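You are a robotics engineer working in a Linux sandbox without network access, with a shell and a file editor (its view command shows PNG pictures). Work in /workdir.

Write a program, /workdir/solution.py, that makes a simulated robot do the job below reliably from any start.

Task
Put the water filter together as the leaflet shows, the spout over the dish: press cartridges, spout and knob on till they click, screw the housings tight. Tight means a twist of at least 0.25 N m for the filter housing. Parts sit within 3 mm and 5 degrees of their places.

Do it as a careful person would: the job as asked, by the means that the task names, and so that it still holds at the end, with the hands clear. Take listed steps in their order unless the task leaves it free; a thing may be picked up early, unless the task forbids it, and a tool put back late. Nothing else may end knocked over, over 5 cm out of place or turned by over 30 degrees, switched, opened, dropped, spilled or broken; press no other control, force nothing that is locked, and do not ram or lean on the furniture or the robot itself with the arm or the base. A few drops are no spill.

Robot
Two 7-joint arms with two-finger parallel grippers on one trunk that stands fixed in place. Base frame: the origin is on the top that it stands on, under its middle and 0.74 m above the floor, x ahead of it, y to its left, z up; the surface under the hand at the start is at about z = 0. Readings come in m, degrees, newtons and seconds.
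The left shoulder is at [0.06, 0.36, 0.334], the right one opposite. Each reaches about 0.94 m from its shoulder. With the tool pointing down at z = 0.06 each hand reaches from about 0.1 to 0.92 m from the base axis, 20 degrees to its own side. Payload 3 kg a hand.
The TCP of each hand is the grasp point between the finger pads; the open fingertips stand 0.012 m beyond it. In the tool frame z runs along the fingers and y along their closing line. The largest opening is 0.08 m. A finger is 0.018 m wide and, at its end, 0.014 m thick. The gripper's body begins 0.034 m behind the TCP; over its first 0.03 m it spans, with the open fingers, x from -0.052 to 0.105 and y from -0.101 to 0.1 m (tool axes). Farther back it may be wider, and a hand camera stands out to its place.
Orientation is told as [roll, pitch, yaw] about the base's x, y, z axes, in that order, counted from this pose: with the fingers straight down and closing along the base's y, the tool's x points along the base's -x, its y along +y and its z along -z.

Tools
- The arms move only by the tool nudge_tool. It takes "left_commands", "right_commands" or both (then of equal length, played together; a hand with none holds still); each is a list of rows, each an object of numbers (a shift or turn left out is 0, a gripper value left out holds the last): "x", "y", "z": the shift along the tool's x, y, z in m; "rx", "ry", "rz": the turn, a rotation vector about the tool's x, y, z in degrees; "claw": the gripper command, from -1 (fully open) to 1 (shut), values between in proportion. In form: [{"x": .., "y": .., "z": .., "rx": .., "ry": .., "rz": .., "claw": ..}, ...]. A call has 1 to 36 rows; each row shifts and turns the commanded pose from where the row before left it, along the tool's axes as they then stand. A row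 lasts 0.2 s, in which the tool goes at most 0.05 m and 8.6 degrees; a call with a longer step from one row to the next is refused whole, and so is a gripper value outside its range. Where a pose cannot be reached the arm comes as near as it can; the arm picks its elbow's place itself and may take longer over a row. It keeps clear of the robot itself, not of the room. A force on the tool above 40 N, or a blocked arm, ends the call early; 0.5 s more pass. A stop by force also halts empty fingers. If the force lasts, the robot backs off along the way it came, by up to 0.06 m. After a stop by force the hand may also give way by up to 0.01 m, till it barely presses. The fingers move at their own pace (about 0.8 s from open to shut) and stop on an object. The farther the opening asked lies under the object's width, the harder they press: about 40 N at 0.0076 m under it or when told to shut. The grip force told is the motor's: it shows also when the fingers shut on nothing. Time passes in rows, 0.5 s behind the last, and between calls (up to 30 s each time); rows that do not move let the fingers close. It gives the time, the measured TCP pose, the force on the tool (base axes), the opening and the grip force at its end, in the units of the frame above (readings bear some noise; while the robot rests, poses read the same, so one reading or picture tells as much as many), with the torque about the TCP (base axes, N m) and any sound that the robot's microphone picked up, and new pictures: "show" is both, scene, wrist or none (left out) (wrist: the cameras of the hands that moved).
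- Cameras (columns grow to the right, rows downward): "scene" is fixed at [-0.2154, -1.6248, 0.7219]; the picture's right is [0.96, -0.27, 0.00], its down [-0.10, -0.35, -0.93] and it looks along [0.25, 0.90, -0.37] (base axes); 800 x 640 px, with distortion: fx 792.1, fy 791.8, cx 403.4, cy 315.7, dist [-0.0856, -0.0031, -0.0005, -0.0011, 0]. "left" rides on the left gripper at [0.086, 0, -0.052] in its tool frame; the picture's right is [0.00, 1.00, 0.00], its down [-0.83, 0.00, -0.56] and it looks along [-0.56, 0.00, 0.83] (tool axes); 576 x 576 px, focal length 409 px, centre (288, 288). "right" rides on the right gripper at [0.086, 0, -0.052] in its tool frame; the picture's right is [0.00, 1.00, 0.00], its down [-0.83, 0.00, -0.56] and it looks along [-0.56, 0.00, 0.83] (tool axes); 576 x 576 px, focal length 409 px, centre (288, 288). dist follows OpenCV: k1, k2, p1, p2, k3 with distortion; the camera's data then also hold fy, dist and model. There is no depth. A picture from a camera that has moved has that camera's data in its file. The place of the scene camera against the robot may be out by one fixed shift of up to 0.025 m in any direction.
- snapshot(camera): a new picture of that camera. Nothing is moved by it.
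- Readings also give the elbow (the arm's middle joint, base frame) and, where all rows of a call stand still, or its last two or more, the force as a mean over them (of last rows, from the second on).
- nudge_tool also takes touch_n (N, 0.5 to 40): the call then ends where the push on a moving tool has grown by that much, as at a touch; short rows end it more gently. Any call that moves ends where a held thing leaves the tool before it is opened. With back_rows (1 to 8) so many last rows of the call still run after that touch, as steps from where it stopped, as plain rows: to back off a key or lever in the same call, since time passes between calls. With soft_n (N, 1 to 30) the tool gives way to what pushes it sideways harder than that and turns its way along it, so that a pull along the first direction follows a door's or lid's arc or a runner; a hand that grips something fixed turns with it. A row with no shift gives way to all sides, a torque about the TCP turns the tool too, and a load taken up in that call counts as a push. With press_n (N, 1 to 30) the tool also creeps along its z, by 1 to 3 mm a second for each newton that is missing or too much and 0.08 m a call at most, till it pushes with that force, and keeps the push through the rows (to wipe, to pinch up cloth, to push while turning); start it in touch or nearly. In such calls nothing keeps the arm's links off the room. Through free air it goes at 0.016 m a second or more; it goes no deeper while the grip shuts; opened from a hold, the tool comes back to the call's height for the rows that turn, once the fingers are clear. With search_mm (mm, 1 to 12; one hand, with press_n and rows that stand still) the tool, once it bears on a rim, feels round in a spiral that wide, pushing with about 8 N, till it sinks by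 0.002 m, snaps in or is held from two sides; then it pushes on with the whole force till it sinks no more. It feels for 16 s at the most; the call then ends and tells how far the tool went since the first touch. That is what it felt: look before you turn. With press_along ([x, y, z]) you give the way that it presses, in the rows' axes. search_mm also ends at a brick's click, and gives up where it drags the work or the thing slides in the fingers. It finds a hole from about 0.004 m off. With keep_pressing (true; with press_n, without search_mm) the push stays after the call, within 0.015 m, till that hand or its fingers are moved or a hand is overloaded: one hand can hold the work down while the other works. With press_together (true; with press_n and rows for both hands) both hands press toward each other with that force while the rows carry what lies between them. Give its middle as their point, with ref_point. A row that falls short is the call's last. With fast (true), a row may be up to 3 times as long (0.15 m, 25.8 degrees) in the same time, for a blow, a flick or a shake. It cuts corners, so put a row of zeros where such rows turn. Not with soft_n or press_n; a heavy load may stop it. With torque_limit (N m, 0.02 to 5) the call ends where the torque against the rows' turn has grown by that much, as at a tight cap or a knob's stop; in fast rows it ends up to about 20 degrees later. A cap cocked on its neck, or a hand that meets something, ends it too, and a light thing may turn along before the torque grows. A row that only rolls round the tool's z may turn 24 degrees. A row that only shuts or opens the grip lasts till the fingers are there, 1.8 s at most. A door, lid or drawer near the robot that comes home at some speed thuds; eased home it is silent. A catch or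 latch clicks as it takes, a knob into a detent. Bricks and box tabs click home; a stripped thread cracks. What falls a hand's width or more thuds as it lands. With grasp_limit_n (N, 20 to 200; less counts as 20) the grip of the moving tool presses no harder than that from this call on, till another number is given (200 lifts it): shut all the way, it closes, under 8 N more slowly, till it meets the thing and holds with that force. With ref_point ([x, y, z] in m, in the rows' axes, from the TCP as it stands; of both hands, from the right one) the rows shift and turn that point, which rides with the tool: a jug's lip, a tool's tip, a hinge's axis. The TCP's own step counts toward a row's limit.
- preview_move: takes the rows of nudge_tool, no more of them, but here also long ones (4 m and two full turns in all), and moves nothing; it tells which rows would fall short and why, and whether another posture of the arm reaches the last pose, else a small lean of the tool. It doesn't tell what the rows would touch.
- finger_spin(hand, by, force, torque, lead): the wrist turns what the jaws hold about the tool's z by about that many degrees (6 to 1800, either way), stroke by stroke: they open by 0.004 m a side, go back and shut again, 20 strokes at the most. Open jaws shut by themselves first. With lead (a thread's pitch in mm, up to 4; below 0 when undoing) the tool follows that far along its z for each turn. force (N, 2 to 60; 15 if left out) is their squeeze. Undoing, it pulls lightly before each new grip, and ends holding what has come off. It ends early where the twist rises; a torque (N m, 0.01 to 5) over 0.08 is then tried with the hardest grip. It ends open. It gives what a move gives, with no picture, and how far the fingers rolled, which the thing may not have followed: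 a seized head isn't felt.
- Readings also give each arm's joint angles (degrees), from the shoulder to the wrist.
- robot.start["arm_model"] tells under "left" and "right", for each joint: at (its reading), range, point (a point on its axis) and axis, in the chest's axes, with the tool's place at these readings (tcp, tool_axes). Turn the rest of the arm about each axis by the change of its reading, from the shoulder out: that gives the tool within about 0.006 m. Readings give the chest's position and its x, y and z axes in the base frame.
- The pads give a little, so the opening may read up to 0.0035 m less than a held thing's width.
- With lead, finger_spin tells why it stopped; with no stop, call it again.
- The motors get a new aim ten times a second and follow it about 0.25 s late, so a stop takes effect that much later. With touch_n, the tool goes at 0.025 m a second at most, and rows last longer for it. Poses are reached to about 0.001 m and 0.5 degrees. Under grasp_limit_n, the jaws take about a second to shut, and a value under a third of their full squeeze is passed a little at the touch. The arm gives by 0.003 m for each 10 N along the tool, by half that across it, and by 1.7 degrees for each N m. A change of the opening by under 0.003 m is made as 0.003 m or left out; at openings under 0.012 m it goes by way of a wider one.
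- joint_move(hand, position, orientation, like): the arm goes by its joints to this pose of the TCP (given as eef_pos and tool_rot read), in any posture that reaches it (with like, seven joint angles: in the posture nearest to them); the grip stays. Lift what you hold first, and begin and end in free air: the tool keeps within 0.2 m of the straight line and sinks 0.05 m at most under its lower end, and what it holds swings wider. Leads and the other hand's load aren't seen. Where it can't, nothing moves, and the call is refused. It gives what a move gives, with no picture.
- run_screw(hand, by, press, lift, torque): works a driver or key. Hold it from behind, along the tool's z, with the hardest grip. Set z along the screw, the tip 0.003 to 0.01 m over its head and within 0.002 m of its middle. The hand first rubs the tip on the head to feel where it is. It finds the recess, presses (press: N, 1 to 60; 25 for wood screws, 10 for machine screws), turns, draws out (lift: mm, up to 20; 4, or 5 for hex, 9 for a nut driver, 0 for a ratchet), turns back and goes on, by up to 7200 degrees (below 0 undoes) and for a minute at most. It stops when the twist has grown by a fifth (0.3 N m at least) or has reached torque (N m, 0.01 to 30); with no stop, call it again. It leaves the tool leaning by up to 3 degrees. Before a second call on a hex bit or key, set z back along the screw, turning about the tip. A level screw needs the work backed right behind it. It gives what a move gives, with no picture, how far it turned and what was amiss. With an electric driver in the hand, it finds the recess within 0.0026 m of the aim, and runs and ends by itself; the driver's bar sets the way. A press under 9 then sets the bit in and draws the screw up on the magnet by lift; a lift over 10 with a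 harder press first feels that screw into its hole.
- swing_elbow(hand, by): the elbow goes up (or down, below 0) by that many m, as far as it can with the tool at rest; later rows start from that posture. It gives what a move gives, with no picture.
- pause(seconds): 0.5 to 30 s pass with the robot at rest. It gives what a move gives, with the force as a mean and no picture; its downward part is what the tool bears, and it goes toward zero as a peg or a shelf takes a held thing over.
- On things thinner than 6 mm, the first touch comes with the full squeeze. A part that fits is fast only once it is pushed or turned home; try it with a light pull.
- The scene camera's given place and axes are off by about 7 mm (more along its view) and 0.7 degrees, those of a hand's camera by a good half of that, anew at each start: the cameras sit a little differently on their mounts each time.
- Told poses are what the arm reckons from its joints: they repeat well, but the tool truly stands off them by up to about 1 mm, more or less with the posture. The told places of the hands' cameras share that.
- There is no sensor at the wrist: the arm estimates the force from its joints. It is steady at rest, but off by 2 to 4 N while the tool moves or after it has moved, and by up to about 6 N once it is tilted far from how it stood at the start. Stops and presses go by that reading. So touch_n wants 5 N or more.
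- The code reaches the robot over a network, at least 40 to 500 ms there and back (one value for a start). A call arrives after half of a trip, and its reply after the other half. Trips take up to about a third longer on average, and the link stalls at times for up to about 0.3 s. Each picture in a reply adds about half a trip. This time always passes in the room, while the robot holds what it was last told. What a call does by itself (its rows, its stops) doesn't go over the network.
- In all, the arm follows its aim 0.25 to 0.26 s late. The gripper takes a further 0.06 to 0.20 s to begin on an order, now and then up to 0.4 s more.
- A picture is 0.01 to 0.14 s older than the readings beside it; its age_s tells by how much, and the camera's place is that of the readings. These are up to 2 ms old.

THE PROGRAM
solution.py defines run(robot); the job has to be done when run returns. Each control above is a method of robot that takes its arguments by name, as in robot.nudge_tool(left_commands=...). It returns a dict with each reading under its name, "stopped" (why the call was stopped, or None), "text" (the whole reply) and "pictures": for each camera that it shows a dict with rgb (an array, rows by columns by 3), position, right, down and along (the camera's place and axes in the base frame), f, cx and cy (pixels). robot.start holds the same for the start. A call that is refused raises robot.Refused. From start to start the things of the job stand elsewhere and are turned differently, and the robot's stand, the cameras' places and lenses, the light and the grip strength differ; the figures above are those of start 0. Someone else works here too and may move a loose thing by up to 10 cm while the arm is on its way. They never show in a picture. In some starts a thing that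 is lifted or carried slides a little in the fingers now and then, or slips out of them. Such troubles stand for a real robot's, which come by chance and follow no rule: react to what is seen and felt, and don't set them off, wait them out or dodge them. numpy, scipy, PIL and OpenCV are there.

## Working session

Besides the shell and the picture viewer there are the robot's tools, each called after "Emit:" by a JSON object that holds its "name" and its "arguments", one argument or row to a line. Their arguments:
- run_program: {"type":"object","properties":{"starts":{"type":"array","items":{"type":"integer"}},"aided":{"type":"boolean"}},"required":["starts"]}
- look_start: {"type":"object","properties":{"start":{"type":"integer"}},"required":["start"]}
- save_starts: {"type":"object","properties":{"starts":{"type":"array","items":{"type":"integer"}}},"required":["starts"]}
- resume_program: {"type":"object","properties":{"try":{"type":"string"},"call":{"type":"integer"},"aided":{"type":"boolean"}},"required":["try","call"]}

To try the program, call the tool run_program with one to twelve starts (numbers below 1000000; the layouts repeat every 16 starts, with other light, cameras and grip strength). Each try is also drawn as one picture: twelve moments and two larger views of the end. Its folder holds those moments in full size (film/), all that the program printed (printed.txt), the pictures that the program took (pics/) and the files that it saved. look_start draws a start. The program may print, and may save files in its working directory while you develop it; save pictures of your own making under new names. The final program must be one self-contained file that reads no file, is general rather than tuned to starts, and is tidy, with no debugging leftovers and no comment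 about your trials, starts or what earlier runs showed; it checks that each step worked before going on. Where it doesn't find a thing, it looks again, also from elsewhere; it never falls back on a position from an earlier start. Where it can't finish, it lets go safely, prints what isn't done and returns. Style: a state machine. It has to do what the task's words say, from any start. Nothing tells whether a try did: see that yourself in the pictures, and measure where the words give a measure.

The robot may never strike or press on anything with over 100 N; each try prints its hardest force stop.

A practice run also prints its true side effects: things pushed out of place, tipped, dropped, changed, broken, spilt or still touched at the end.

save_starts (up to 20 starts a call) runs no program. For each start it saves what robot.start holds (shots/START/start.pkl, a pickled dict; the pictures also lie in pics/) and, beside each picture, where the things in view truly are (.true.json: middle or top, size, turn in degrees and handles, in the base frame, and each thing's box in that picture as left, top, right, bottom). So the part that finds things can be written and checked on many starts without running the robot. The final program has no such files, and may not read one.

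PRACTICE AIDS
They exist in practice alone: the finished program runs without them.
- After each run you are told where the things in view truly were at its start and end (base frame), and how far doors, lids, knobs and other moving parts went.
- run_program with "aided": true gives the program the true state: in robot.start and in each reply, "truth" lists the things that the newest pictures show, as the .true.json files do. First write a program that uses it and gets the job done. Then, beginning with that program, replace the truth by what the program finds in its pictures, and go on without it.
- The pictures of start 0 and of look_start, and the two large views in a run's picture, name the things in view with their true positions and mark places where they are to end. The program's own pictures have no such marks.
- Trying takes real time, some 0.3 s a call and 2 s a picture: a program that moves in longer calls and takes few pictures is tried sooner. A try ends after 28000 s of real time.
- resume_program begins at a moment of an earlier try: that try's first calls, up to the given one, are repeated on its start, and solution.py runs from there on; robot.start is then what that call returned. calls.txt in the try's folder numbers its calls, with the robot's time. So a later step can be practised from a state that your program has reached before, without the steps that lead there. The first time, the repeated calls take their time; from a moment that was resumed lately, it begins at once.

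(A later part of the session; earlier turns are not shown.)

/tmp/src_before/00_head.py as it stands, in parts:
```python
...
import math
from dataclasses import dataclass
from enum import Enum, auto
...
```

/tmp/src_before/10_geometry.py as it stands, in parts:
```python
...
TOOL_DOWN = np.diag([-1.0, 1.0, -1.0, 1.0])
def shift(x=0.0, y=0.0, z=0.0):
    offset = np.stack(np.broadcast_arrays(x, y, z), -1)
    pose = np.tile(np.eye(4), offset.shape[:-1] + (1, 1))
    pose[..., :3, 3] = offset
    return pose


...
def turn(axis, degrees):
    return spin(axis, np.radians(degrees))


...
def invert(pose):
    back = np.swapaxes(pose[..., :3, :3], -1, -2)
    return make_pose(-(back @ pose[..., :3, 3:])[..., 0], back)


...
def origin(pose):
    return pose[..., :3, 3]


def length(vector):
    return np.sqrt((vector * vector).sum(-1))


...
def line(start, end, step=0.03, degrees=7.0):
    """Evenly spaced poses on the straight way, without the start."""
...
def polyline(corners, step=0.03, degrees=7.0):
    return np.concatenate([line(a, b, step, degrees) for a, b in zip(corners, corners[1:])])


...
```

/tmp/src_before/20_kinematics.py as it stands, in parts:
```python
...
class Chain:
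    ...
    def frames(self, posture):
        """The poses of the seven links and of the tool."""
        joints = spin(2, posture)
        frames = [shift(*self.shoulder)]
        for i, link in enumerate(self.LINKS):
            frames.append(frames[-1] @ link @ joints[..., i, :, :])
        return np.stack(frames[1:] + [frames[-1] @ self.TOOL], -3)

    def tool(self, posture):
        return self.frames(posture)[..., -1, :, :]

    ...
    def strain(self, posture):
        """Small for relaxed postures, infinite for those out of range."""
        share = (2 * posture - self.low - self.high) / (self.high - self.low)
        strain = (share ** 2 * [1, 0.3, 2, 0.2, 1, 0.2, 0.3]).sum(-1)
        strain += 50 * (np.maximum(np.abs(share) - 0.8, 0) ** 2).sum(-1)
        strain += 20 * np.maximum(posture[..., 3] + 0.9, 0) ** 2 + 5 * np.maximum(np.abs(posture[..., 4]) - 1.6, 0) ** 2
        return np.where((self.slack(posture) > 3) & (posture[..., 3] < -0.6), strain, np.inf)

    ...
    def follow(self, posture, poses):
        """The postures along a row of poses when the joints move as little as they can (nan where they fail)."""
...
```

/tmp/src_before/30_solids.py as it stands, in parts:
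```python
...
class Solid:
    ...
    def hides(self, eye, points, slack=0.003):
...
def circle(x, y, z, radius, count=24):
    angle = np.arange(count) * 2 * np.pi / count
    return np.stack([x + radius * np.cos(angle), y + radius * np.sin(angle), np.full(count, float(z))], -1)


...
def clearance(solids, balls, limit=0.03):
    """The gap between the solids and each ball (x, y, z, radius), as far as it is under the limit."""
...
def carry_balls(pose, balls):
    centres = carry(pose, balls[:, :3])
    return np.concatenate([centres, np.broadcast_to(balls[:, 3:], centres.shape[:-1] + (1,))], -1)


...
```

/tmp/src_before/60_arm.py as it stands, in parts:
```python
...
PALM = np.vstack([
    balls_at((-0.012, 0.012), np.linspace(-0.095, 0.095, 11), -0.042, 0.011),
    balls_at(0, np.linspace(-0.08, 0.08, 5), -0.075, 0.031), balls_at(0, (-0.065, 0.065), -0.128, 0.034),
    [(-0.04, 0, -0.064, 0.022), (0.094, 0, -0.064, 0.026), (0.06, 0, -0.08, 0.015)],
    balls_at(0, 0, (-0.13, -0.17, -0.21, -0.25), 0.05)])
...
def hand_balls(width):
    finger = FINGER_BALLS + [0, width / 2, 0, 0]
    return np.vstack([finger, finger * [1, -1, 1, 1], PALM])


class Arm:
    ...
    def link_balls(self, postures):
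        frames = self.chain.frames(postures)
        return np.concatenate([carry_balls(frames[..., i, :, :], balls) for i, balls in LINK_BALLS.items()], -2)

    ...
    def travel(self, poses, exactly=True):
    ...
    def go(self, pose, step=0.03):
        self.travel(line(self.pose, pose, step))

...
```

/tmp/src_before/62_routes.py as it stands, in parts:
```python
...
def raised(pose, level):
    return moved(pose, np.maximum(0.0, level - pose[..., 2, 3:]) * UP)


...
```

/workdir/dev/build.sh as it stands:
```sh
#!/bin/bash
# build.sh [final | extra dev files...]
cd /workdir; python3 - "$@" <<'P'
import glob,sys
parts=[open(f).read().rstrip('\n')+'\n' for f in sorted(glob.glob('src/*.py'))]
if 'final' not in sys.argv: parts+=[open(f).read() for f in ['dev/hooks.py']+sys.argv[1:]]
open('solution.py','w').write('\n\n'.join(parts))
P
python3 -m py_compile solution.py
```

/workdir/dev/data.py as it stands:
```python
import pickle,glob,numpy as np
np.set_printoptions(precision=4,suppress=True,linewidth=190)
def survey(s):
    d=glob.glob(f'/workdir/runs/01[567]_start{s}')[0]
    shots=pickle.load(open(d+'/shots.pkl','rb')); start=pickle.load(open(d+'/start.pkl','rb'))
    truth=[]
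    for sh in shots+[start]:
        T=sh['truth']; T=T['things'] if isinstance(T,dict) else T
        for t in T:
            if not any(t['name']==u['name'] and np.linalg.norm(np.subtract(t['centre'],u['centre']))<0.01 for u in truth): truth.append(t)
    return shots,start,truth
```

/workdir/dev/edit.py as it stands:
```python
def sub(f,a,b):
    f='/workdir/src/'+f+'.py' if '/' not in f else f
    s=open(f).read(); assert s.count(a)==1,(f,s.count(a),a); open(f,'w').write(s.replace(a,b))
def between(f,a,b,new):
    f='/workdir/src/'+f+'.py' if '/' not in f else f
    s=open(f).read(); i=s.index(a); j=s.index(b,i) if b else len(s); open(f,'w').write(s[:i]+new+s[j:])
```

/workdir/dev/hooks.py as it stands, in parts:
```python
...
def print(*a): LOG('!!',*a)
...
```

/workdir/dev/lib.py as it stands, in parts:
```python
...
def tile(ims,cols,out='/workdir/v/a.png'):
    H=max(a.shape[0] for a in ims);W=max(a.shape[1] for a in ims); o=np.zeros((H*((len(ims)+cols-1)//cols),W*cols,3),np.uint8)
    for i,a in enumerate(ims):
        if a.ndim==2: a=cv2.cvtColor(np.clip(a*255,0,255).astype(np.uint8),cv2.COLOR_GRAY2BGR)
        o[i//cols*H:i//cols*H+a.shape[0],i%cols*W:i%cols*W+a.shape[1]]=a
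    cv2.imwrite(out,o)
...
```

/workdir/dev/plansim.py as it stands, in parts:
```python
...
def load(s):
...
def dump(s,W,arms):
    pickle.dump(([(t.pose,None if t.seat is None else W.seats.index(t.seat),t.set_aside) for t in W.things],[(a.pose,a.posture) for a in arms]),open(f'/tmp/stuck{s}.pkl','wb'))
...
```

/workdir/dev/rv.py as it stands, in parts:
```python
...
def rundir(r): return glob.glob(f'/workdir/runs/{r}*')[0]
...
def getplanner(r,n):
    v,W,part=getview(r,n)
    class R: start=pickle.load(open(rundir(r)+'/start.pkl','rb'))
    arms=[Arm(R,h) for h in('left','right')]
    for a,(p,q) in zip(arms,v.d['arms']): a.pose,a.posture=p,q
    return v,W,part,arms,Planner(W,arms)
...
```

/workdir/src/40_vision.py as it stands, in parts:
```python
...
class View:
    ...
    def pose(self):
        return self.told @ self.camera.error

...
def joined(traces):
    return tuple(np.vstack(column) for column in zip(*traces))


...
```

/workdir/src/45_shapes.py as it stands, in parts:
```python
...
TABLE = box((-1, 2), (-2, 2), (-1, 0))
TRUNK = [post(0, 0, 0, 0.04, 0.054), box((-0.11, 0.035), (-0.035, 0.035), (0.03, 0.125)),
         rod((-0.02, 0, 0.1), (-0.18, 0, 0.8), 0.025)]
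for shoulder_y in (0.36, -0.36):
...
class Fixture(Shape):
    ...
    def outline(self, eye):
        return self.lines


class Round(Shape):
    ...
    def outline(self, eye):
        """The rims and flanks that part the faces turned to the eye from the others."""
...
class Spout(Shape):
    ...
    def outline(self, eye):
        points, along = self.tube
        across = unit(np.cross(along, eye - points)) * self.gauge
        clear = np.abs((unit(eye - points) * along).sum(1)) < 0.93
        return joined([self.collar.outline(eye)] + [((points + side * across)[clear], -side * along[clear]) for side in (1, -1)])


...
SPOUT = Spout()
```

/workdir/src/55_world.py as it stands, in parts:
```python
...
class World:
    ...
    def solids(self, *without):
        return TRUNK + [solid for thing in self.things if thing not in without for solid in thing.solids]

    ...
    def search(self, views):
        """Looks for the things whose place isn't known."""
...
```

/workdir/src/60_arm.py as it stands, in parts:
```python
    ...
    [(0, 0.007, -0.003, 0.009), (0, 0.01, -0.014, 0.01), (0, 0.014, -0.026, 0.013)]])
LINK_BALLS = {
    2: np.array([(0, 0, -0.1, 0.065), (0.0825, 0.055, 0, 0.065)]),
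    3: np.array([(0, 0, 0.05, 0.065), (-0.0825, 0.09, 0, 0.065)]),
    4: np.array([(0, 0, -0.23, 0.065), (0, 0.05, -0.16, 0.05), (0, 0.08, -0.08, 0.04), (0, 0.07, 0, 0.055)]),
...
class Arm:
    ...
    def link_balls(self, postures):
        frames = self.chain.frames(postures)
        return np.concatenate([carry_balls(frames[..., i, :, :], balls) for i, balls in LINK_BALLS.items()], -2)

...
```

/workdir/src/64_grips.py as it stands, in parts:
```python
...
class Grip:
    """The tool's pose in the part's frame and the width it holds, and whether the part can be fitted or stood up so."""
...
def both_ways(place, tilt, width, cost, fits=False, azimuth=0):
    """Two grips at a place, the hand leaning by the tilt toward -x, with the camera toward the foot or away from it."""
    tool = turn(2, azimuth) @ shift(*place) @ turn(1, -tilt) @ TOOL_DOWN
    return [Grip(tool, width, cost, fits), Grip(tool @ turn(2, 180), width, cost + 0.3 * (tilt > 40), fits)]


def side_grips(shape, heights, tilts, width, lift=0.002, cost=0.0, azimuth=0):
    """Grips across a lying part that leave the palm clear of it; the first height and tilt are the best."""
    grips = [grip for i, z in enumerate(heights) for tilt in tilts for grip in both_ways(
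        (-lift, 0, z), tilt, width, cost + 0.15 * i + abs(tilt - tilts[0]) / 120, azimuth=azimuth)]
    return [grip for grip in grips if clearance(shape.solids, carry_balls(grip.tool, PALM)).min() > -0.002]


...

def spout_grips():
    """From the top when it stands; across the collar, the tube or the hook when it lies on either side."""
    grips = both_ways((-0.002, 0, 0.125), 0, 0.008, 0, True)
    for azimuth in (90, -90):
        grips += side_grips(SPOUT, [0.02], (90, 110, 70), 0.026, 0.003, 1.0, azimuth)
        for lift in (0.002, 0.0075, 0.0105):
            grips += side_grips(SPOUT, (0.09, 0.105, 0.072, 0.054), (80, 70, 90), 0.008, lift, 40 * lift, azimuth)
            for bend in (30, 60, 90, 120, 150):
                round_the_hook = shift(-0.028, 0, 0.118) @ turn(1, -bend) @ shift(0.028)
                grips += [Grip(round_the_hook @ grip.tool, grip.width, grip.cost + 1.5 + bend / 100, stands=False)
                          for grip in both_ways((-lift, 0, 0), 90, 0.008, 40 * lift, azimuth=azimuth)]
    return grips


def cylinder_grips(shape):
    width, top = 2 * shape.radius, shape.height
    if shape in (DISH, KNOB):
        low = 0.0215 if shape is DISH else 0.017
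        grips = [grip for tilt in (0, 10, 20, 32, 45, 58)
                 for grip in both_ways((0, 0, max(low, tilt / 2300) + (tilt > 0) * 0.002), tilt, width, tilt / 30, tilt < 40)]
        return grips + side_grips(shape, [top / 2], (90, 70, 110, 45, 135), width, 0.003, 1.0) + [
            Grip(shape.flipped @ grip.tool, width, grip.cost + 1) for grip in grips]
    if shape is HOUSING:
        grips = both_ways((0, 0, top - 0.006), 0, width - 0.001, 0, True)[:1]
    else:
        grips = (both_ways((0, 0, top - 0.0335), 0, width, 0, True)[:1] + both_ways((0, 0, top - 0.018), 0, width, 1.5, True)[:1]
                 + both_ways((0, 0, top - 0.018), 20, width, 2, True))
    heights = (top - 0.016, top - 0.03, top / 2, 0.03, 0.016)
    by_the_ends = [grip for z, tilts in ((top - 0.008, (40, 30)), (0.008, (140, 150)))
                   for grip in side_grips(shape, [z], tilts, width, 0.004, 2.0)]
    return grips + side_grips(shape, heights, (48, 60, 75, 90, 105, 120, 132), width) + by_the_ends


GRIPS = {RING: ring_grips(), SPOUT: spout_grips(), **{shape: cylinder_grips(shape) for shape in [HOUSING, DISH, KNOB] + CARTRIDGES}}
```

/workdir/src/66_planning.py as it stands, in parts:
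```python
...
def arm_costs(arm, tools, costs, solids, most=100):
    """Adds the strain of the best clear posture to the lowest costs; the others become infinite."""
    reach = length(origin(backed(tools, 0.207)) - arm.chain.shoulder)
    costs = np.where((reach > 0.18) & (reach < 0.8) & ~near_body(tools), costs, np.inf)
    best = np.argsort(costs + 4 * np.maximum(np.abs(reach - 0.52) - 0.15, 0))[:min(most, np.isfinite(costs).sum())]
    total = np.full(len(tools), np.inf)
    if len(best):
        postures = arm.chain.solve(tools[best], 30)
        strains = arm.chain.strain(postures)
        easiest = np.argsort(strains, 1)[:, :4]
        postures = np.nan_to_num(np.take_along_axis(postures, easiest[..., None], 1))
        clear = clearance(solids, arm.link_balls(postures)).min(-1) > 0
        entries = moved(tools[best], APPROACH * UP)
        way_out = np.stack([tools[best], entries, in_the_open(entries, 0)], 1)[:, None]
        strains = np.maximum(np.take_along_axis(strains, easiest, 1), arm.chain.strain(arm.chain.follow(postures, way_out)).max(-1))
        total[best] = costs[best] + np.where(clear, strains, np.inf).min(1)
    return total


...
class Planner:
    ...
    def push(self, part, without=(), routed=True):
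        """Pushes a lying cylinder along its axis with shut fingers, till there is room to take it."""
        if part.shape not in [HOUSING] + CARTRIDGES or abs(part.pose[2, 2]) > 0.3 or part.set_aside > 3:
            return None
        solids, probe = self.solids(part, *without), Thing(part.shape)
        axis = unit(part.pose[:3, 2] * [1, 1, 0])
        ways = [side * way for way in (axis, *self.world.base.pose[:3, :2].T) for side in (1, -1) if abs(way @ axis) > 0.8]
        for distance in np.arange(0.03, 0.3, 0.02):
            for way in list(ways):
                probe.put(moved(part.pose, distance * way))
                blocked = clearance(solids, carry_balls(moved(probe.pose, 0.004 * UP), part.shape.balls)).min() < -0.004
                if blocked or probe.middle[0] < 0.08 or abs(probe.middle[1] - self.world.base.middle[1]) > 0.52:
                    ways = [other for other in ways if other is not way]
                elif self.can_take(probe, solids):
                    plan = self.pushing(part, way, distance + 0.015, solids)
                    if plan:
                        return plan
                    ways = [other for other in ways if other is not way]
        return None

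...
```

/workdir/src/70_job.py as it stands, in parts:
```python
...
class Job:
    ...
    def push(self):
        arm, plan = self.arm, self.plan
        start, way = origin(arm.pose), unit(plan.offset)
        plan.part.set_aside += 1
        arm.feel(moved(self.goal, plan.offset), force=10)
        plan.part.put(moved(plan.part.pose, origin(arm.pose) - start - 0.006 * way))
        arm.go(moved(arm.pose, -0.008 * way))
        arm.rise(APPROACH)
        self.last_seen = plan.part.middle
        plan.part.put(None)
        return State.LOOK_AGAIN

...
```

View /workdir/v/a.png

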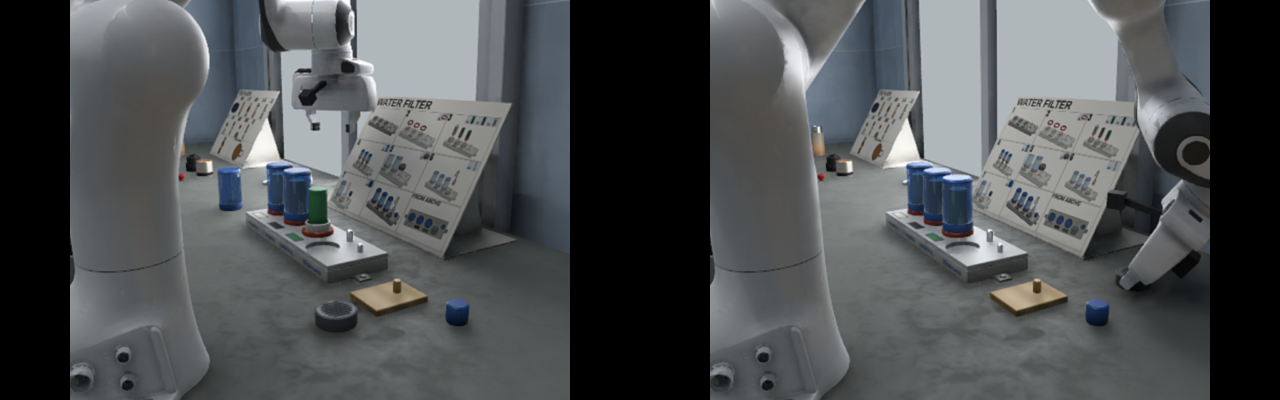

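```bash
cd /workdir; cat > /tmp/t.py <<'P'
import sys; sys.path.insert(0,'/workdir/dev')
from rv import *
import re
v,W,part,arms,P=getplanner('023_start4',66)
for n in (1,2,4,5,6,8,9):
    hand,q,Ps,t=pickle.load(open(rundir('023_start4')+f'/preview{n}.pkl','rb')); a=arms[hand=='right']
    short=float(re.search(r'short by ([\d.]+)',t).group(1)); row=int(re.search(r'\(row (\d+)',t).group(1))
    path=polyline([a.chain.tool(q)]+list(Ps[:row]),0.005,2); Q=a.chain.follow(q,path); k=len(path)-1
    while length(origin(path[k])-origin(path[-1]))<short and k>0: k-=1
    B=np.vstack([a.link_balls(Q[k]),carry_balls(path[k],PALM[-7:])]); out=[]
    for i,s in enumerate(TRUNK):
        g=clearance([s],B,0.08)
        if g.min()<0.045: out.append('T%d b%d %.3f'%(i,g.argmin(),g.min()))
    print(n,hand,origin(path[k]).round(3),path[k][:3,2].round(2),np.degrees(Q[k]).round(),out,'wrist',B[8,:3].round(2),B[7,:3].round(2))
P
python3 /tmp/t.py; cat > dev/x_arms.py <<'P'
def run(robot):
    job=Job(robot); out=[]
    for arm in job.arms:
        arm.go(raised(arm.pose,0.4))
    for arm in job.arms:
        other=job.arms[1-job.arms.index(arm)]
        other.go(shift(0.3,0.7*other.side,0.45)@turn(2,40*other.side)@TOOL_DOWN)
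        for k in (-1,1):
            arm.travel(line(arm.pose,shift(0.33,0.15*arm.side,0.17)@turn(2,30*k)@turn(1,-20)@TOOL_DOWN),False)
            p=robot.snapshot(camera='scene')['pictures']['scene']
            out.append((dict(p),arm.hand,arm.posture,arm.pose))
        arm.go(raised(arm.pose,0.4))
    pickle.dump(out,open('arms.pkl','wb')); pickle.dump({k:v for k,v in robot.start.items() if k!='pictures'},open('start.pkl','wb'))
P
dev/build.sh dev/x_arms.py
```

```text
1 right [0.18  0.068 0.059] [ 0.22 -0.13 -0.97] [ -28.  -49.  116. -140.   54.  142.   75.] ['T2 b5 -0.051', 'T11 b0 0.012'] wrist [0.07 0.03 0.25] [0.03 0.08 0.24]
2 right [0.18  0.068 0.059] [ 0.22 -0.13 -0.97] [ -28.  -49.  116. -140.   54.  142.   75.] ['T2 b5 -0.051', 'T11 b0 0.012'] wrist [0.07 0.03 0.25] [0.03 0.08 0.24]
4 left [ 0.034 -0.169  0.081] [ 0.18 -0.22 -0.96] [ -39.   35.  -51. -131.   78.  144.   78.] ['T9 b11 0.038', 'T11 b11 0.025', 'T12 b15 0.024', 'T14 b11 0.043'] wrist [ 0.07 -0.08  0.28] [ 0.1  -0.14  0.3 ]
5 left [ 0.045 -0.165  0.118] [ 0.18 -0.22 -0.96] [ -94.   15.    4. -138.   35.  163.  -74.] ['T1 b11 0.021', 'T2 b11 0.032', 'T12 b13 0.019'] wrist [ 0.06 -0.05  0.31] [ 0.11 -0.08  0.33]
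6 left [ 0.043 -0.166  0.093] [ 0.18 -0.22 -0.96] [-100.   19.    9. -137.   36.  167.  -76.] ['T1 b11 0.022', 'T2 b11 0.030', 'T12 b13 0.018'] wrist [ 0.06 -0.05  0.29] [ 0.11 -0.09  0.3 ]
8 left [ 0.043 -0.165  0.084] [ 0.18 -0.22 -0.96] [ -82.   21.   -7. -135.   50.  164.   94.] ['T9 b11 0.043', 'T11 b11 0.022', 'T12 b13 0.024'] wrist [ 0.07 -0.06  0.28] [ 0.12 -0.11  0.3 ]
9 left [ 0.052 -0.162  0.1  ] [ 0.18 -0.22 -0.96] [ -56.   22.  -32. -135.   61.  156.  -91.] ['T1 b11 0.019', 'T2 b11 0.030', 'T12 b13 0.023'] wrist [ 0.08 -0.06  0.3 ] [ 0.12 -0.11  0.32]
```

Emit:
{"name": "run_program", "arguments": {
  "starts": [1],
  "aided": true
}}

```text
start 1: the program ran to its end; ended at 30 s after 14 calls; force stops 0; side effects: none; picture: runs/024_start1/film.png
truly, at the start (base frame, m): seal ring middle [0.292, 0.124, 0.004], turned 83.0 degrees; seal ring middle [0.157, 0.012, 0.004], turned -34.0 degrees; drip dish middle [0.188, -0.243, 0.01], turned -17.0 degrees; sediment cartridge middle [0.362, 0.441, 0.017], turned -44.0 degrees; filter housing middle [0.54, 0.433, 0.028], turned 37.0 degrees; carbon cartridge middle [0.532, 0.186, 0.017], turned 49.0 degrees; filter housing middle [0.231, 0.337, 0.028], turned -122.0 degrees; mineral cartridge middle [0.513, 0.118, 0.017], turned -173.0 degrees; filter housing middle [0.407, 0.317, 0.028], turned 147.0 degrees; spout middle [0.441, -0.259, 0.016], turned 103.0 degrees; tap knob middle [0.274, 0.018, 0.013], turned 118.0 degrees; leaflet middle [0.669, 0.04, 0.133], turned -90.0 degrees
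truly, at the end (base frame, m): seal ring middle [0.292, 0.124, 0.004], turned 83.0 degrees; seal ring middle [0.157, 0.012, 0.004], turned -34.0 degrees; drip dish middle [0.188, -0.243, 0.01], turned -17.0 degrees; sediment cartridge middle [0.362, 0.441, 0.017], turned -44.0 degrees; filter housing middle [0.54, 0.433, 0.028], turned 37.0 degrees; carbon cartridge middle [0.532, 0.186, 0.017], turned 49.0 degrees; filter housing middle [0.231, 0.337, 0.028], turned -122.0 degrees; mineral cartridge middle [0.513, 0.118, 0.017], turned -173.0 degrees; filter housing middle [0.407, 0.317, 0.028], turned 147.0 degrees; spout middle [0.441, -0.259, 0.016], turned 103.0 degrees; tap knob middle [0.274, 0.018, 0.013], turned 118.0 degrees; spout rest middle [0.342, -0.31, 0.014], turned -77.0 degrees
```

```bash
cd /workdir; cat > /tmp/t.py <<'P'
import sys; sys.path.insert(0,'/workdir/dev')
from lib import *
import pickle
class R: start=pickle.load(open('/workdir/runs/024_start1/start.pkl','rb'))
ims=[]
for p,h,Q,T in pickle.load(open('/workdir/runs/024_start1/arms.pkl','rb')):
    im=np.asarray(p['rgb'],np.uint8)[...,::-1].copy(); k=2; im=cv2.resize(im,None,fx=k,fy=k,interpolation=cv2.INTER_CUBIC)
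    A=np.array([p['right'],p['down'],p['along']]); a=Arm(R,h); B=a.link_balls(Q)
    def pr(X):
        L=(X-p['position'])@A.T; u=L[:,:2]/L[:,2:]; u=u*(1+p['dist'][0]*(u**2).sum(1,keepdims=True)); return (u*p['f']+[p['cx'],p['cy']])*k,L
    q,L=pr(B[:,:3])
    for i,(c,b,l) in enumerate(zip(q,B,L)): cv2.circle(im,tuple(c.astype(int)),int(b[3]/l[2]*p['f']*k),(0,0,255) if i in(5,6,7) else (0,255,255),1,cv2.LINE_AA)
    for s in TRUNK[:3]: cv2.polylines(im,[cv2.convexHull(pr(s.corners)[0].astype(np.int32))],True,(0,255,0),1)
    print(h,(B[7]-B[8]).round(2),np.round(p['position'],2),np.round(p['along'],2)); ims.append(im[:560,300:1150])
tile(ims,2)
P
python3 /tmp/t.py
```

```text
left [ 0.    0.07 -0.01 -0.  ] [0.01 0.94 0.39] [ 0.48 -0.83 -0.29]
left [ 0.02  0.07  0.02 -0.  ] [0.01 0.94 0.39] [ 0.48 -0.83 -0.29]
right [-0.06  0.03 -0.02 -0.  ] [0.01 0.94 0.39] [ 0.48 -0.83 -0.29]
right [-0.06  0.03 -0.02 -0.  ] [0.01 0.94 0.39] [ 0.48 -0.83 -0.29]
```

View /workdir/v/a.png

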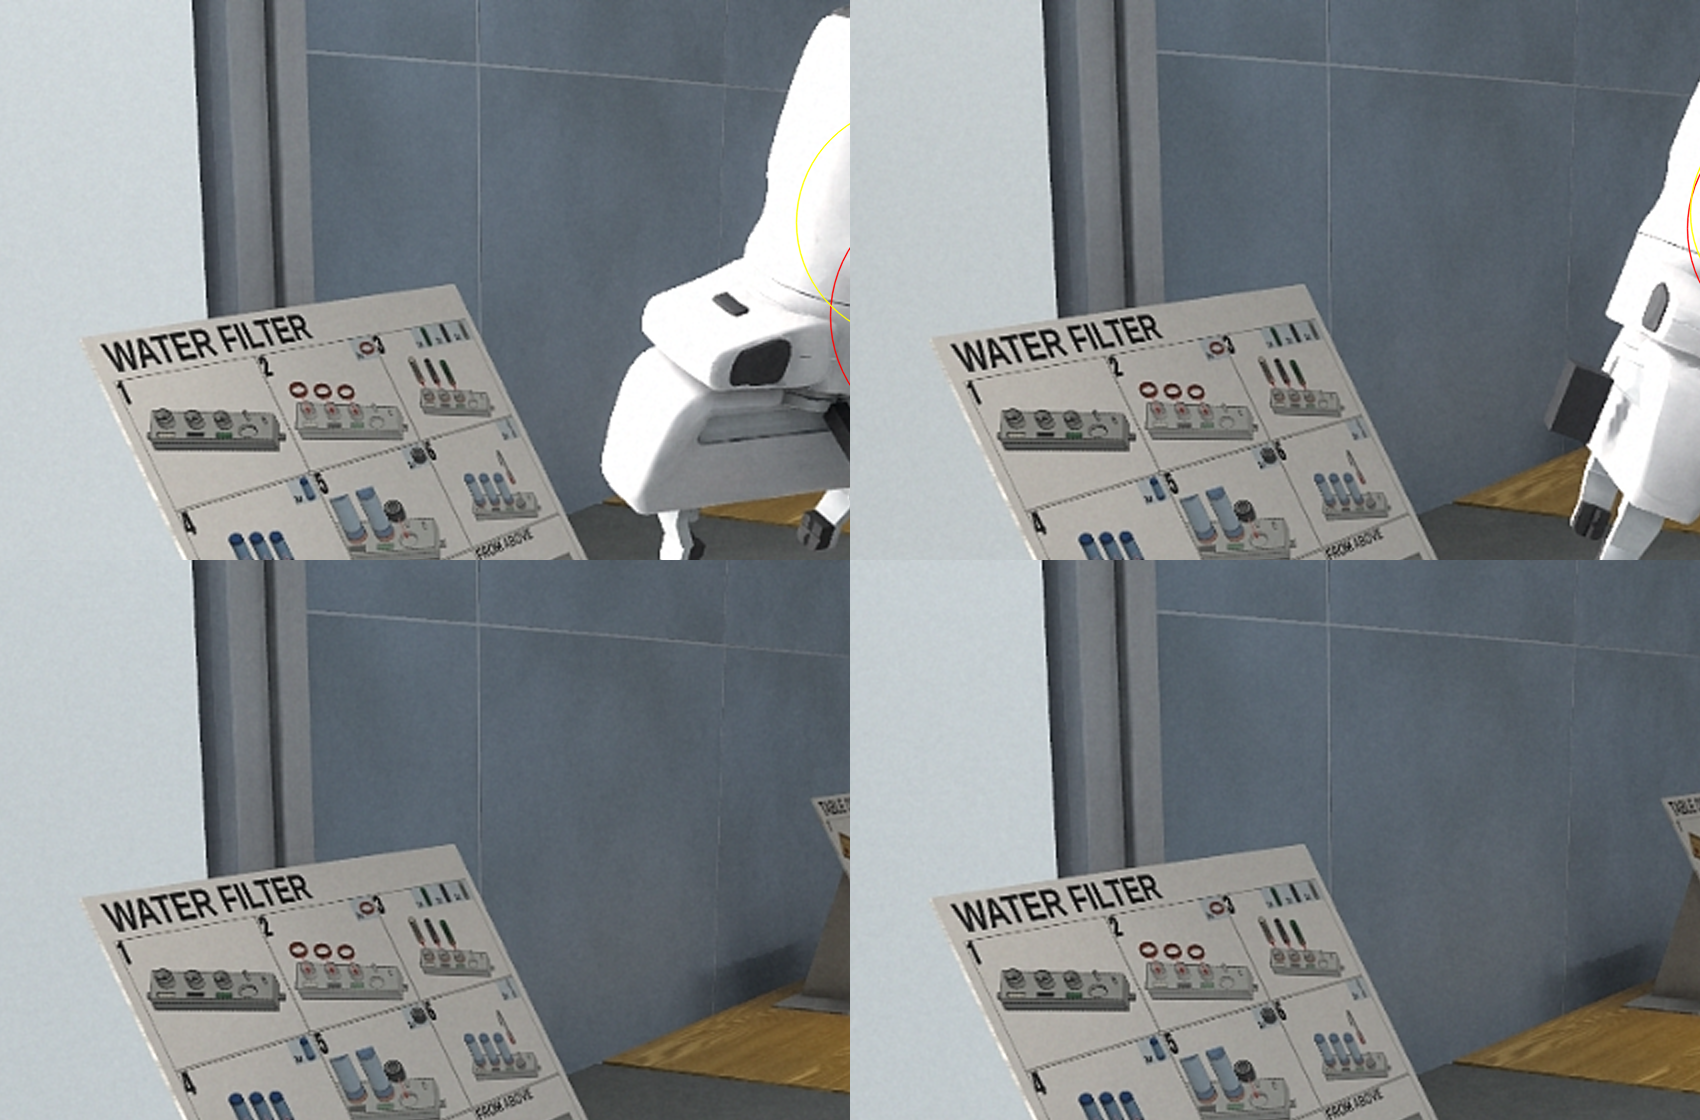

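```bash
cd /workdir; sed -i 's/k=2; im=cv2.resize/k=1; im=cv2.resize/; s/ims.append(im\[:560,300:1150\])/print(im.shape,q[7].round()); ims.append(im[:420,380:])/' /tmp/t.py; python3 /tmp/t.py | grep -v "^[lr]"
```

```text
(640, 800, 3) [630. 158.]
(640, 800, 3) [630. 114.]
(640, 800, 3) [747.  51.]
(640, 800, 3) [747.  51.]
```

View /workdir/v/a.png

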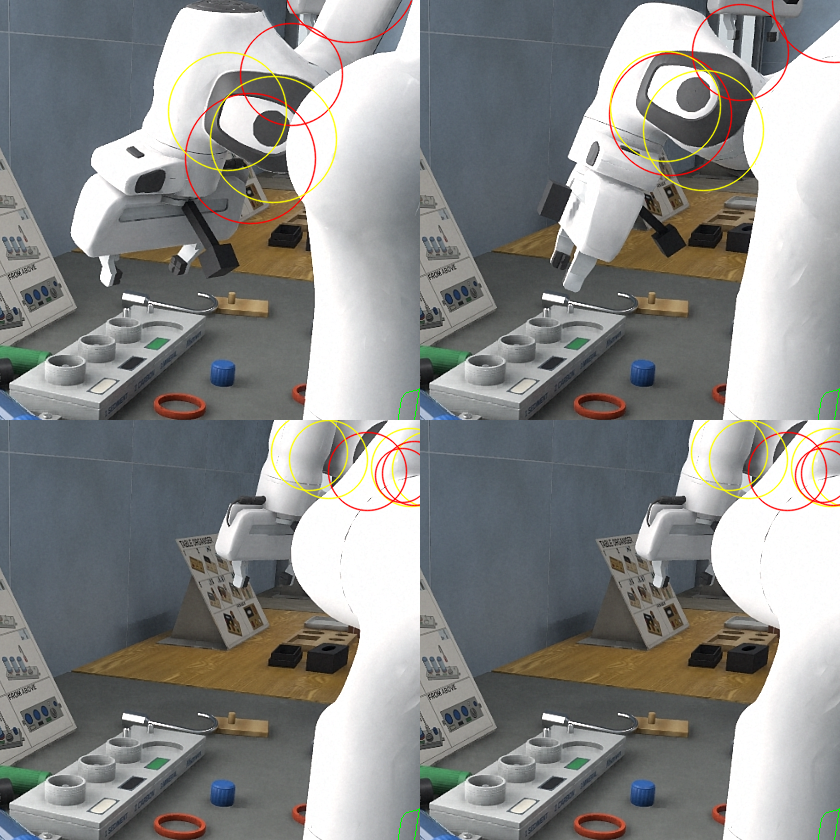

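```bash
cd /workdir; cat > /tmp/t.py <<'P'
import sys; sys.path.insert(0,'/workdir/dev')
from rv import *
for n,h in ((81,1),(82,1),(71,0),(72,0),(73,0)):
    v,W,part,arms,P=getplanner('023_start9',n); a=arms[h]; B=a.link_balls(a.posture)
    print(n,v.d['hand'],v.d['state'],origin(a.pose).round(2),(B[7]-B[8])[:3].round(3),np.degrees(a.posture).round())
st=pickle.load(open(rundir('023_start9')+'/start.pkl','rb'))
for h in('left','right'):
    m=st['arm_model'][h]; print(h,np.round(m['range']).tolist()); print(np.round(m['point'],2).tolist()); print(np.round(m['axis'],1).tolist())
P
python3 /tmp/t.py; python3 -c "
import cv2,numpy as np,glob
a=[cv2.imread(f)[:,70:570] for f in ['runs/023_start9/film/08_662s.png','runs/023_start9/film/05_248s.png']+sorted(glob.glob('runs/023_start4/film/*'))[3:9]]; cv2.imwrite('v/a.png',np.vstack([np.hstack(a[:4]),np.hstack(a[4:])]))"
```

```text
81 right check [ 0.59 -0.42  0.06] [0.04  0.054 0.02 ] [ -17.   35.    4. -110.   26.  116.   28.]
82 right approach [ 0.57 -0.39  0.08] [0.011 0.069 0.004] [  -6.   22.    2. -128.    6.  141.   21.]
71 right check [0.25 0.72 0.46] [-0.061  0.035 -0.   ] [  57.  -27.    4. -127.    2.  100.   10.]
72 left approach [0.36 0.3  0.09] [-0.065  0.019 -0.017] [  29.    2.  -24. -164.  -69.  135.  -22.]
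73 left align [0.37 0.27 0.12] [0.017 0.068 0.001] [ -26.   16.   10. -136.   -3.  103.  182.]
left [[-164.0, 164.0], [-99.0, 99.0], [-164.0, 164.0], [6.0, 174.0], [-164.0, 164.0], [-33.0, 179.0], [-209.0, 119.0]]
[[0.06, 0.36, 0.0], [0.06, 0.36, 0.0], [-0.04, 0.36, 0.3], [0.04, 0.35, 0.33], [0.42, 0.33, 0.24], [0.42, 0.33, 0.24], [0.51, 0.33, 0.13]]
[[0.0, 0.0, -1.0], [0.0, 1.0, 0.0], [0.3, -0.0, -1.0], [0.1, 1.0, 0.0], [-0.9, 0.1, 0.4], [0.1, 1.0, -0.0], [-0.0, 0.0, 1.0]]
right [[-164.0, 164.0], [-99.0, 99.0], [-164.0, 164.0], [6.0, 174.0], [-164.0, 164.0], [-33.0, 179.0], [-209.0, 119.0]]
[[0.06, -0.36, 0.0], [0.06, -0.36, 0.0], [0.11, -0.35, 0.31], [0.19, -0.32, 0.3], [0.53, -0.19, 0.16], [0.53, -0.19, 0.16], [0.61, -0.16, 0.05]]
[[0.0, 0.0, 1.0], [-0.2, 1.0, 0.0], [0.2, 0.0, 1.0], [-0.3, 0.9, 0.0], [0.8, 0.3, -0.6], [-0.4, 0.9, -0.0], [-0.0, -0.0, -1.0]]
```

View /workdir/v/a.png

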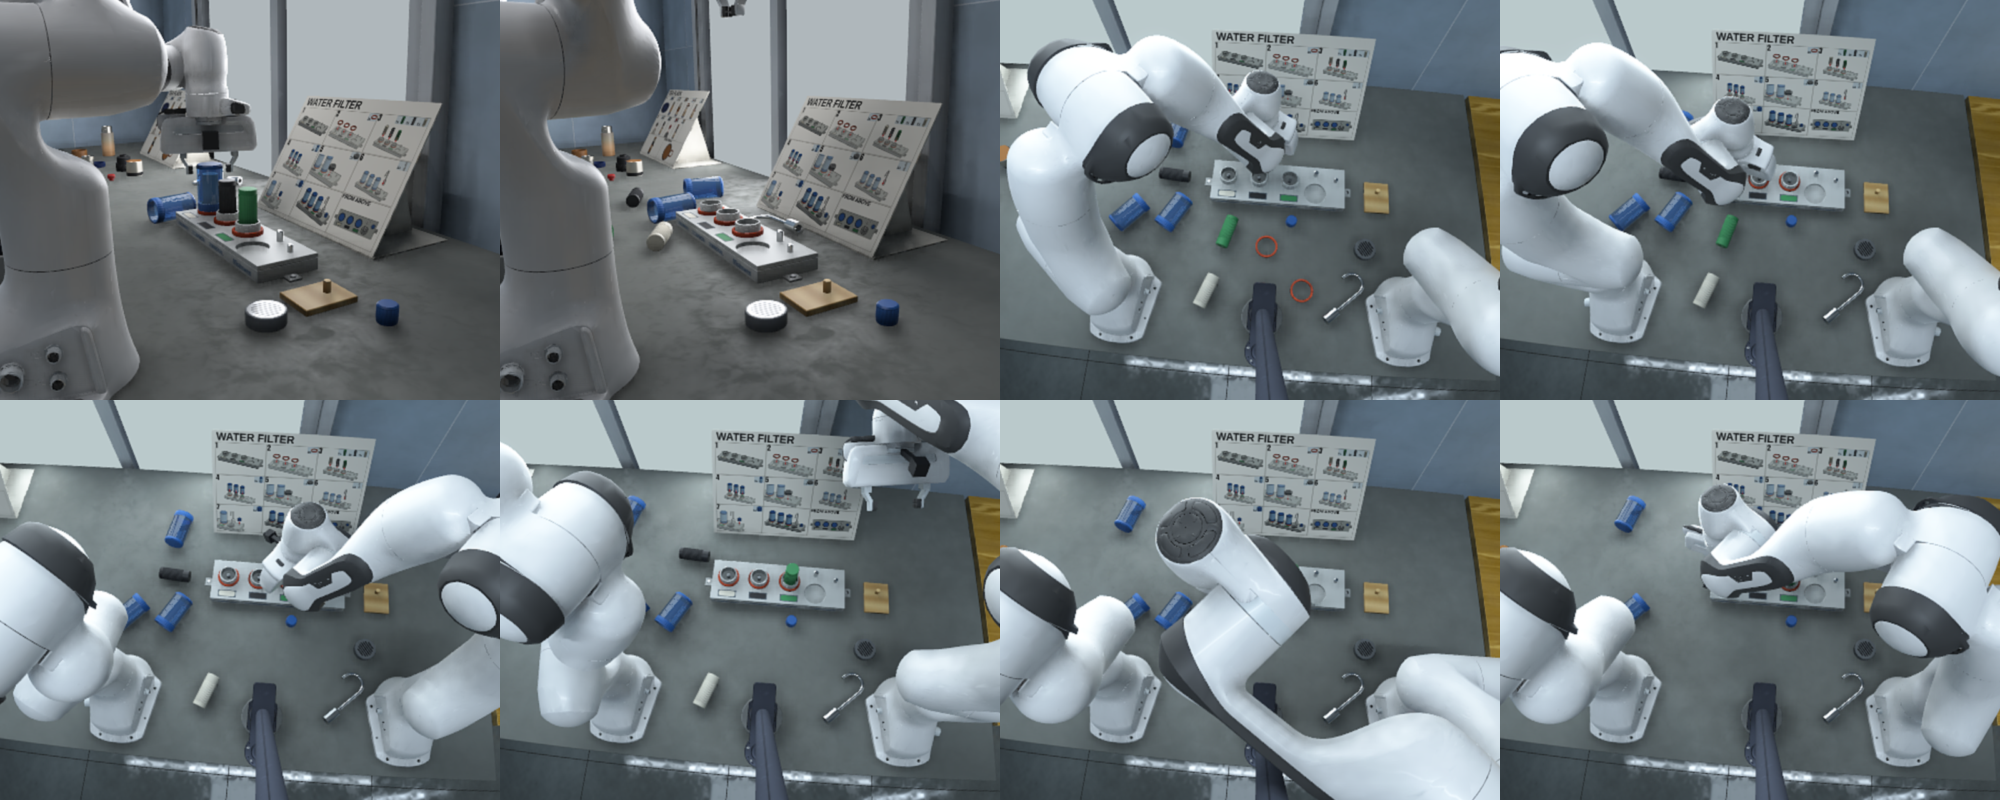

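```bash
cd /workdir; cat > /tmp/e.py <<'P'
import sys; sys.path.insert(0,'/workdir/dev')
from edit import *
sub('60_arm','''LINK_BALLS = {
    2: np.array([(0, 0, -0.1, 0.065), (0.0825, 0.055, 0, 0.065)]),
    3: np.array([(0, 0, 0.05, 0.065), (-0.0825, 0.09, 0, 0.065)]),''','''# The right arm's links; the left arm is its mirror image.
LINK_BALLS = {
    2: np.array([(0, 0, -0.1, 0.065), (0.0825, 0.055, 0, 0.065), (0.0825, -0.055, 0, 0.065)]),
    3: np.array([(-0.0825, 0.09, 0, 0.065)]),''')
sub('60_arm','''        return np.concatenate([carry_balls(frames[..., i, :, :], balls) for i, balls in LINK_BALLS.items()], -2)''',
'''        return np.concatenate([carry_balls(frames[..., i, :, :], balls * [1, 1 if i % 2 else -self.side, 1, 1])
                               for i, balls in LINK_BALLS.items()], -2)''')
P
python3 /tmp/e.py; cat > /tmp/t.py <<'P'
import sys; sys.path.insert(0,'/workdir/dev')
from rv import *
import re
v,W,part,arms,P=getplanner('023_start4',66)
for n in (1,4,5,6,8,9):
    hand,q,Ps,t=pickle.load(open(rundir('023_start4')+f'/preview{n}.pkl','rb')); a=arms[hand=='right']
    short=float(re.search(r'short by ([\d.]+)',t).group(1)); row=int(re.search(r'\(row (\d+)',t).group(1))
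    path=polyline([a.chain.tool(q)]+list(Ps[:row]),0.005,2); Q=a.chain.follow(q,path); k=len(path)-1
    while length(origin(path[k])-origin(path[-1]))<short and k>0: k-=1
    B=np.vstack([a.link_balls(Q[k]),carry_balls(path[k],PALM[-7:])]); out=[]
    for i,s in enumerate(TRUNK):
        g=clearance([s],B,0.08)
        if g.min()<0.045: out.append('T%d b%d %.3f'%(i,g.argmin(),g.min()))
    print(n,hand,np.degrees(q).round(),np.degrees(Q[k]).round(),out,'wrist',B[8,:3].round(2),B[7,:3].round(2))
v,W,part,arms,P=getplanner('023_start9',87); a=arms[0]; print(clearance(W.solids(),a.link_balls(a.posture),0.05).round(3))
P
python3 /tmp/t.py; grep -A3 "PLAN 5[345]" runs/023_start4/log.txt | cut -c1-100 | grep -v preview; grep -h "hop err" runs/023*/log.txt | sort | uniq -c
```

```text
1 right [   0.  -48.   59. -123.   25.   96.   78.] [ -28.  -49.  116. -140.   54.  142.   75.] ['T2 b5 -0.051', 'T11 b0 0.012'] wrist [0.07 0.03 0.25] [0.03 0.08 0.24]
4 left [ -14.   52.  -54. -102.   41.  107.  155.] [ -39.   35.  -51. -131.   78.  144.   78.] ['T2 b7 0.017', 'T9 b11 0.038', 'T11 b11 0.025', 'T12 b15 0.024', 'T14 b11 0.043'] wrist [ 0.07 -0.08  0.28] [ 0.04 -0.02  0.27]
5 left [ -84.  -22.   14. -131.   13.  124.  -27.] [ -94.   15.    4. -138.   35.  163.  -74.] ['T1 b11 0.021', 'T2 b7 -0.018', 'T12 b13 0.019'] wrist [ 0.06 -0.05  0.31] [ 0.   -0.01  0.29]
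6 left [ -84.  -22.   14. -131.   13.  124.  -27.] [-100.   19.    9. -137.   36.  167.  -76.] ['T1 b11 0.022', 'T2 b7 -0.022', 'T12 b13 0.018'] wrist [ 0.06 -0.05  0.29] [ 0.   -0.01  0.27]
8 left [  24.  -33.   30. -127.   16.   98.   -3.] [ -82.   21.   -7. -135.   50.  164.   94.] ['T2 b7 -0.005', 'T9 b11 0.043', 'T11 b11 0.022', 'T12 b13 0.024'] wrist [ 0.07 -0.06  0.28] [ 0.02 -0.01  0.26]
9 left [  24.  -33.   30. -127.   16.   98.   -3.] [ -56.   22.  -32. -135.   61.  156.  -91.] ['T1 b11 0.019', 'T2 b7 0.013', 'T12 b13 0.023'] wrist [ 0.08 -0.06  0.3 ] [ 0.04 -0.01  0.28]
[ 0.027  0.05   0.05   0.05   0.05   0.05   0.05  -0.007  0.045  0.05 ]
PLAN 533s right white cartridge at [0.191 0.062 0.017] grip z55 tilt 75 -> up
   hop err 1.0
!! Setback: the way is out of reach
--
PLAN 546s right white cartridge at [0.191 0.062 0.017] grip z55 tilt 75 -> up
   hop err 1.0
!! Setback: the way is out of reach
--
PLAN 554s right white cartridge at [0.191 0.062 0.017] grip z55 tilt 75 -> up
   hop err 1.0
!! Setback: the way is out of reach
      7    hop err 0.0
      5    hop err 1.0
      5    hop err 2.0
      3    hop err 3.0
      1    hop err 5.0
      1    hop err 7.0
```

```bash
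cd /workdir; cat > /tmp/e.py <<'P'
import sys; sys.path.insert(0,'/workdir/dev')
from edit import *
sub('45_shapes','(-0.18, 0, 0.8), 0.025)]','(-0.18, 0, 0.8), 0.04)]')
sub('62_routes','''    strains = arm.chain.strain(postures)
    best = np.argsort(strains)[:min(8, np.isfinite(strains).sum())]''','''    clear = clearance(solids, arm.link_balls(np.nan_to_num(postures))).min(-1) > 0
    strains = np.where(clear, arm.chain.strain(postures), np.inf)
    best = np.argsort(strains)[:min(8, np.isfinite(strains).sum())]''')
between('64_grips','def spout_grips():','def cylinder_grips','''def spout_grips():
    """From the top when it stands; across the collar, the tube or the hook, as deep as the table allows, when it lies on either side."""
    grips = both_ways((-0.002, 0, 0.125), 0, 0.008, 0, True)
    grips[0].cost += 3  # The hook would hide the collar from the camera.
    for azimuth, (lie, _) in zip((-90, 90), SPOUT.lies):
        across = (side_grips(SPOUT, [0.02], (90, 110, 70), 0.026, 0.003, 1.0, azimuth)
                  + side_grips(SPOUT, (0.09, 0.105, 0.072, 0.054), (80, 70, 90), 0.008, 0.002, 0, azimuth))
        for bend in (30, 60, 90, 120, 150):
            round_the_hook = shift(-0.028, 0, 0.118) @ turn(1, -bend) @ shift(0.028)
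            across += [Grip(round_the_hook @ grip.tool, grip.width, grip.cost + 2 + bend / 100, stands=False)
                       for grip in both_ways((-0.002, 0, 0), 90, 0.008, 0, azimuth=azimuth)]
        for grip in across:
            lift = 0.0012 - clearance([TABLE], carry_balls(lie @ grip.tool, hand_balls(0.03))).min()
            grips += [grip] + [replace(grip, tool=invert(lie) @ shift(z=lift) @ lie @ grip.tool, cost=grip.cost + 60 * lift)] * int(lift > 0)
    return grips


''')
sub('45_shapes','''        return joined([self.collar.outline(eye)] + [((points + side * across)[clear], -side * along[clear]) for side in (1, -1)])''',
'''        points, along = joined([self.collar.outline(eye)] + [((points + side * across)[clear], -side * along[clear]) for side in (1, -1)])
        shown = ~np.any([solid.hides(eye, points, 0.02) for solid in self.solids], 0)
        return points[shown], along[shown]''')
sub('70_job','force=10)','force=15)')
sub('66_planning','abs(part.pose[2, 2]) > 0.3 or part.set_aside > 3','abs(part.pose[2, 2]) > 0.3 or part.set_aside > 6')
sub('00_head','import dataclass','import dataclass, replace')
P
python3 /tmp/e.py; cat src/00_head.py; cat > /tmp/t.py <<'P'
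import sys; sys.path.insert(0,'/workdir/dev')
from lib import *
print(len(GRIPS[SPOUT]))
for g in GRIPS[SPOUT][:2]: print(g.cost,g.tool[:3,0].round(1))
lie=SPOUT.lies[0][0]
for g in GRIPS[SPOUT][2:]:
    T=lie@g.tool
    if T[2,2]<0 and T[0,0]<0: print('%.2f'%g.cost,(origin(g.tool)*1000).round(),'tcp z %.1f'%(T[2,3]*1000),end=' | ')
P
python3 /tmp/t.py
```

```text
"""Puts a three-stage water filter together with two arms."""
import itertools
import math
from dataclasses import dataclass, replace
from enum import Enum, auto
from functools import cached_property

import cv2
import numpy as np
from scipy.ndimage import map_coordinates
from scipy.spatial import ConvexHull
from scipy.spatial.transform import Rotation
158
3 [-1.  0.  0.]
0.0 [1. 0. 0.]
1.00 [-0.  3. 20.] tcp z 14.7 | 1.17 [-0.  3. 20.] tcp z 14.7 | 1.18 [-0.  3. 20.] tcp z 15.0 | 1.17 [-0.  3. 20.] tcp z 14.7 | 1.21 [-0.  4. 20.] tcp z 15.5 | 0.00 [-0.  2. 90.] tcp z 9.3 | 0.33 [-0.  7. 90.] tcp z 14.8 | 0.08 [-0.  2. 90.] tcp z 9.3 | 0.45 [-0.  8. 90.] tcp z 15.5 | 0.08 [-0.  2. 90.] tcp z 9.3 | 0.34 [-0.  6. 90.] tcp z 13.7 | 0.15 [ -0.   2. 105.] tcp z 8.4 | 0.53 [ -0.   8. 105.] tcp z 14.8 | 0.23 [ -0.   2. 105.] tcp z 8.4 | 0.66 [ -0.   9. 105.] tcp z 15.5 | 0.23 [ -0.   2. 105.] tcp z 8.4 | 0.55 [ -0.   7. 105.] tcp z 13.7 | 0.30 [-0.  2. 72.] tcp z 10.5 | 0.56 [-0.  6. 72.] tcp z 14.8 | 0.38 [-0.  2. 72.] tcp z 10.5 | 0.68 [-0.  7. 72.] tcp z 15.5 | 0.38 [-0.  2. 72.] tcp z 10.5 | 0.58 [-0.  5. 72.] tcp z 13.7 | 0.45 [-0.  2. 54.] tcp z 11.6 | 0.64 [-0.  5. 54.] tcp z 14.8 | 0.53 [-0.  2. 54.] tcp z 11.6 | 0.77 [-0.  6. 54.] tcp z 15.5 | 0.53 [-0.  2. 54.] tcp z 11.6 | 0.66 [-0.  4. 54.] tcp z 13.7 | 2.30 [ -4.   2. 132.] tcp z 6.7 | 2.77 [ -4.  10. 132.] tcp z 14.5 | 2.60 [-14.   2. 142.] tcp z 6.1 |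 3.13 [-14.  11. 142.] tcp z 15.0 | 2.90 [-28.   2. 146.] tcp z 5.8 | 3.45 [-28.  11. 145.] tcp z 14.9 | 3.50 [-42.   2. 142.] tcp z 6.1 | 4.03 [-42.  11. 142.] tcp z 15.0 | 3.80 [-52.   2. 132.] tcp z 6.7 | 4.27 [-52.  10. 132.] tcp z 14.5 | 
```

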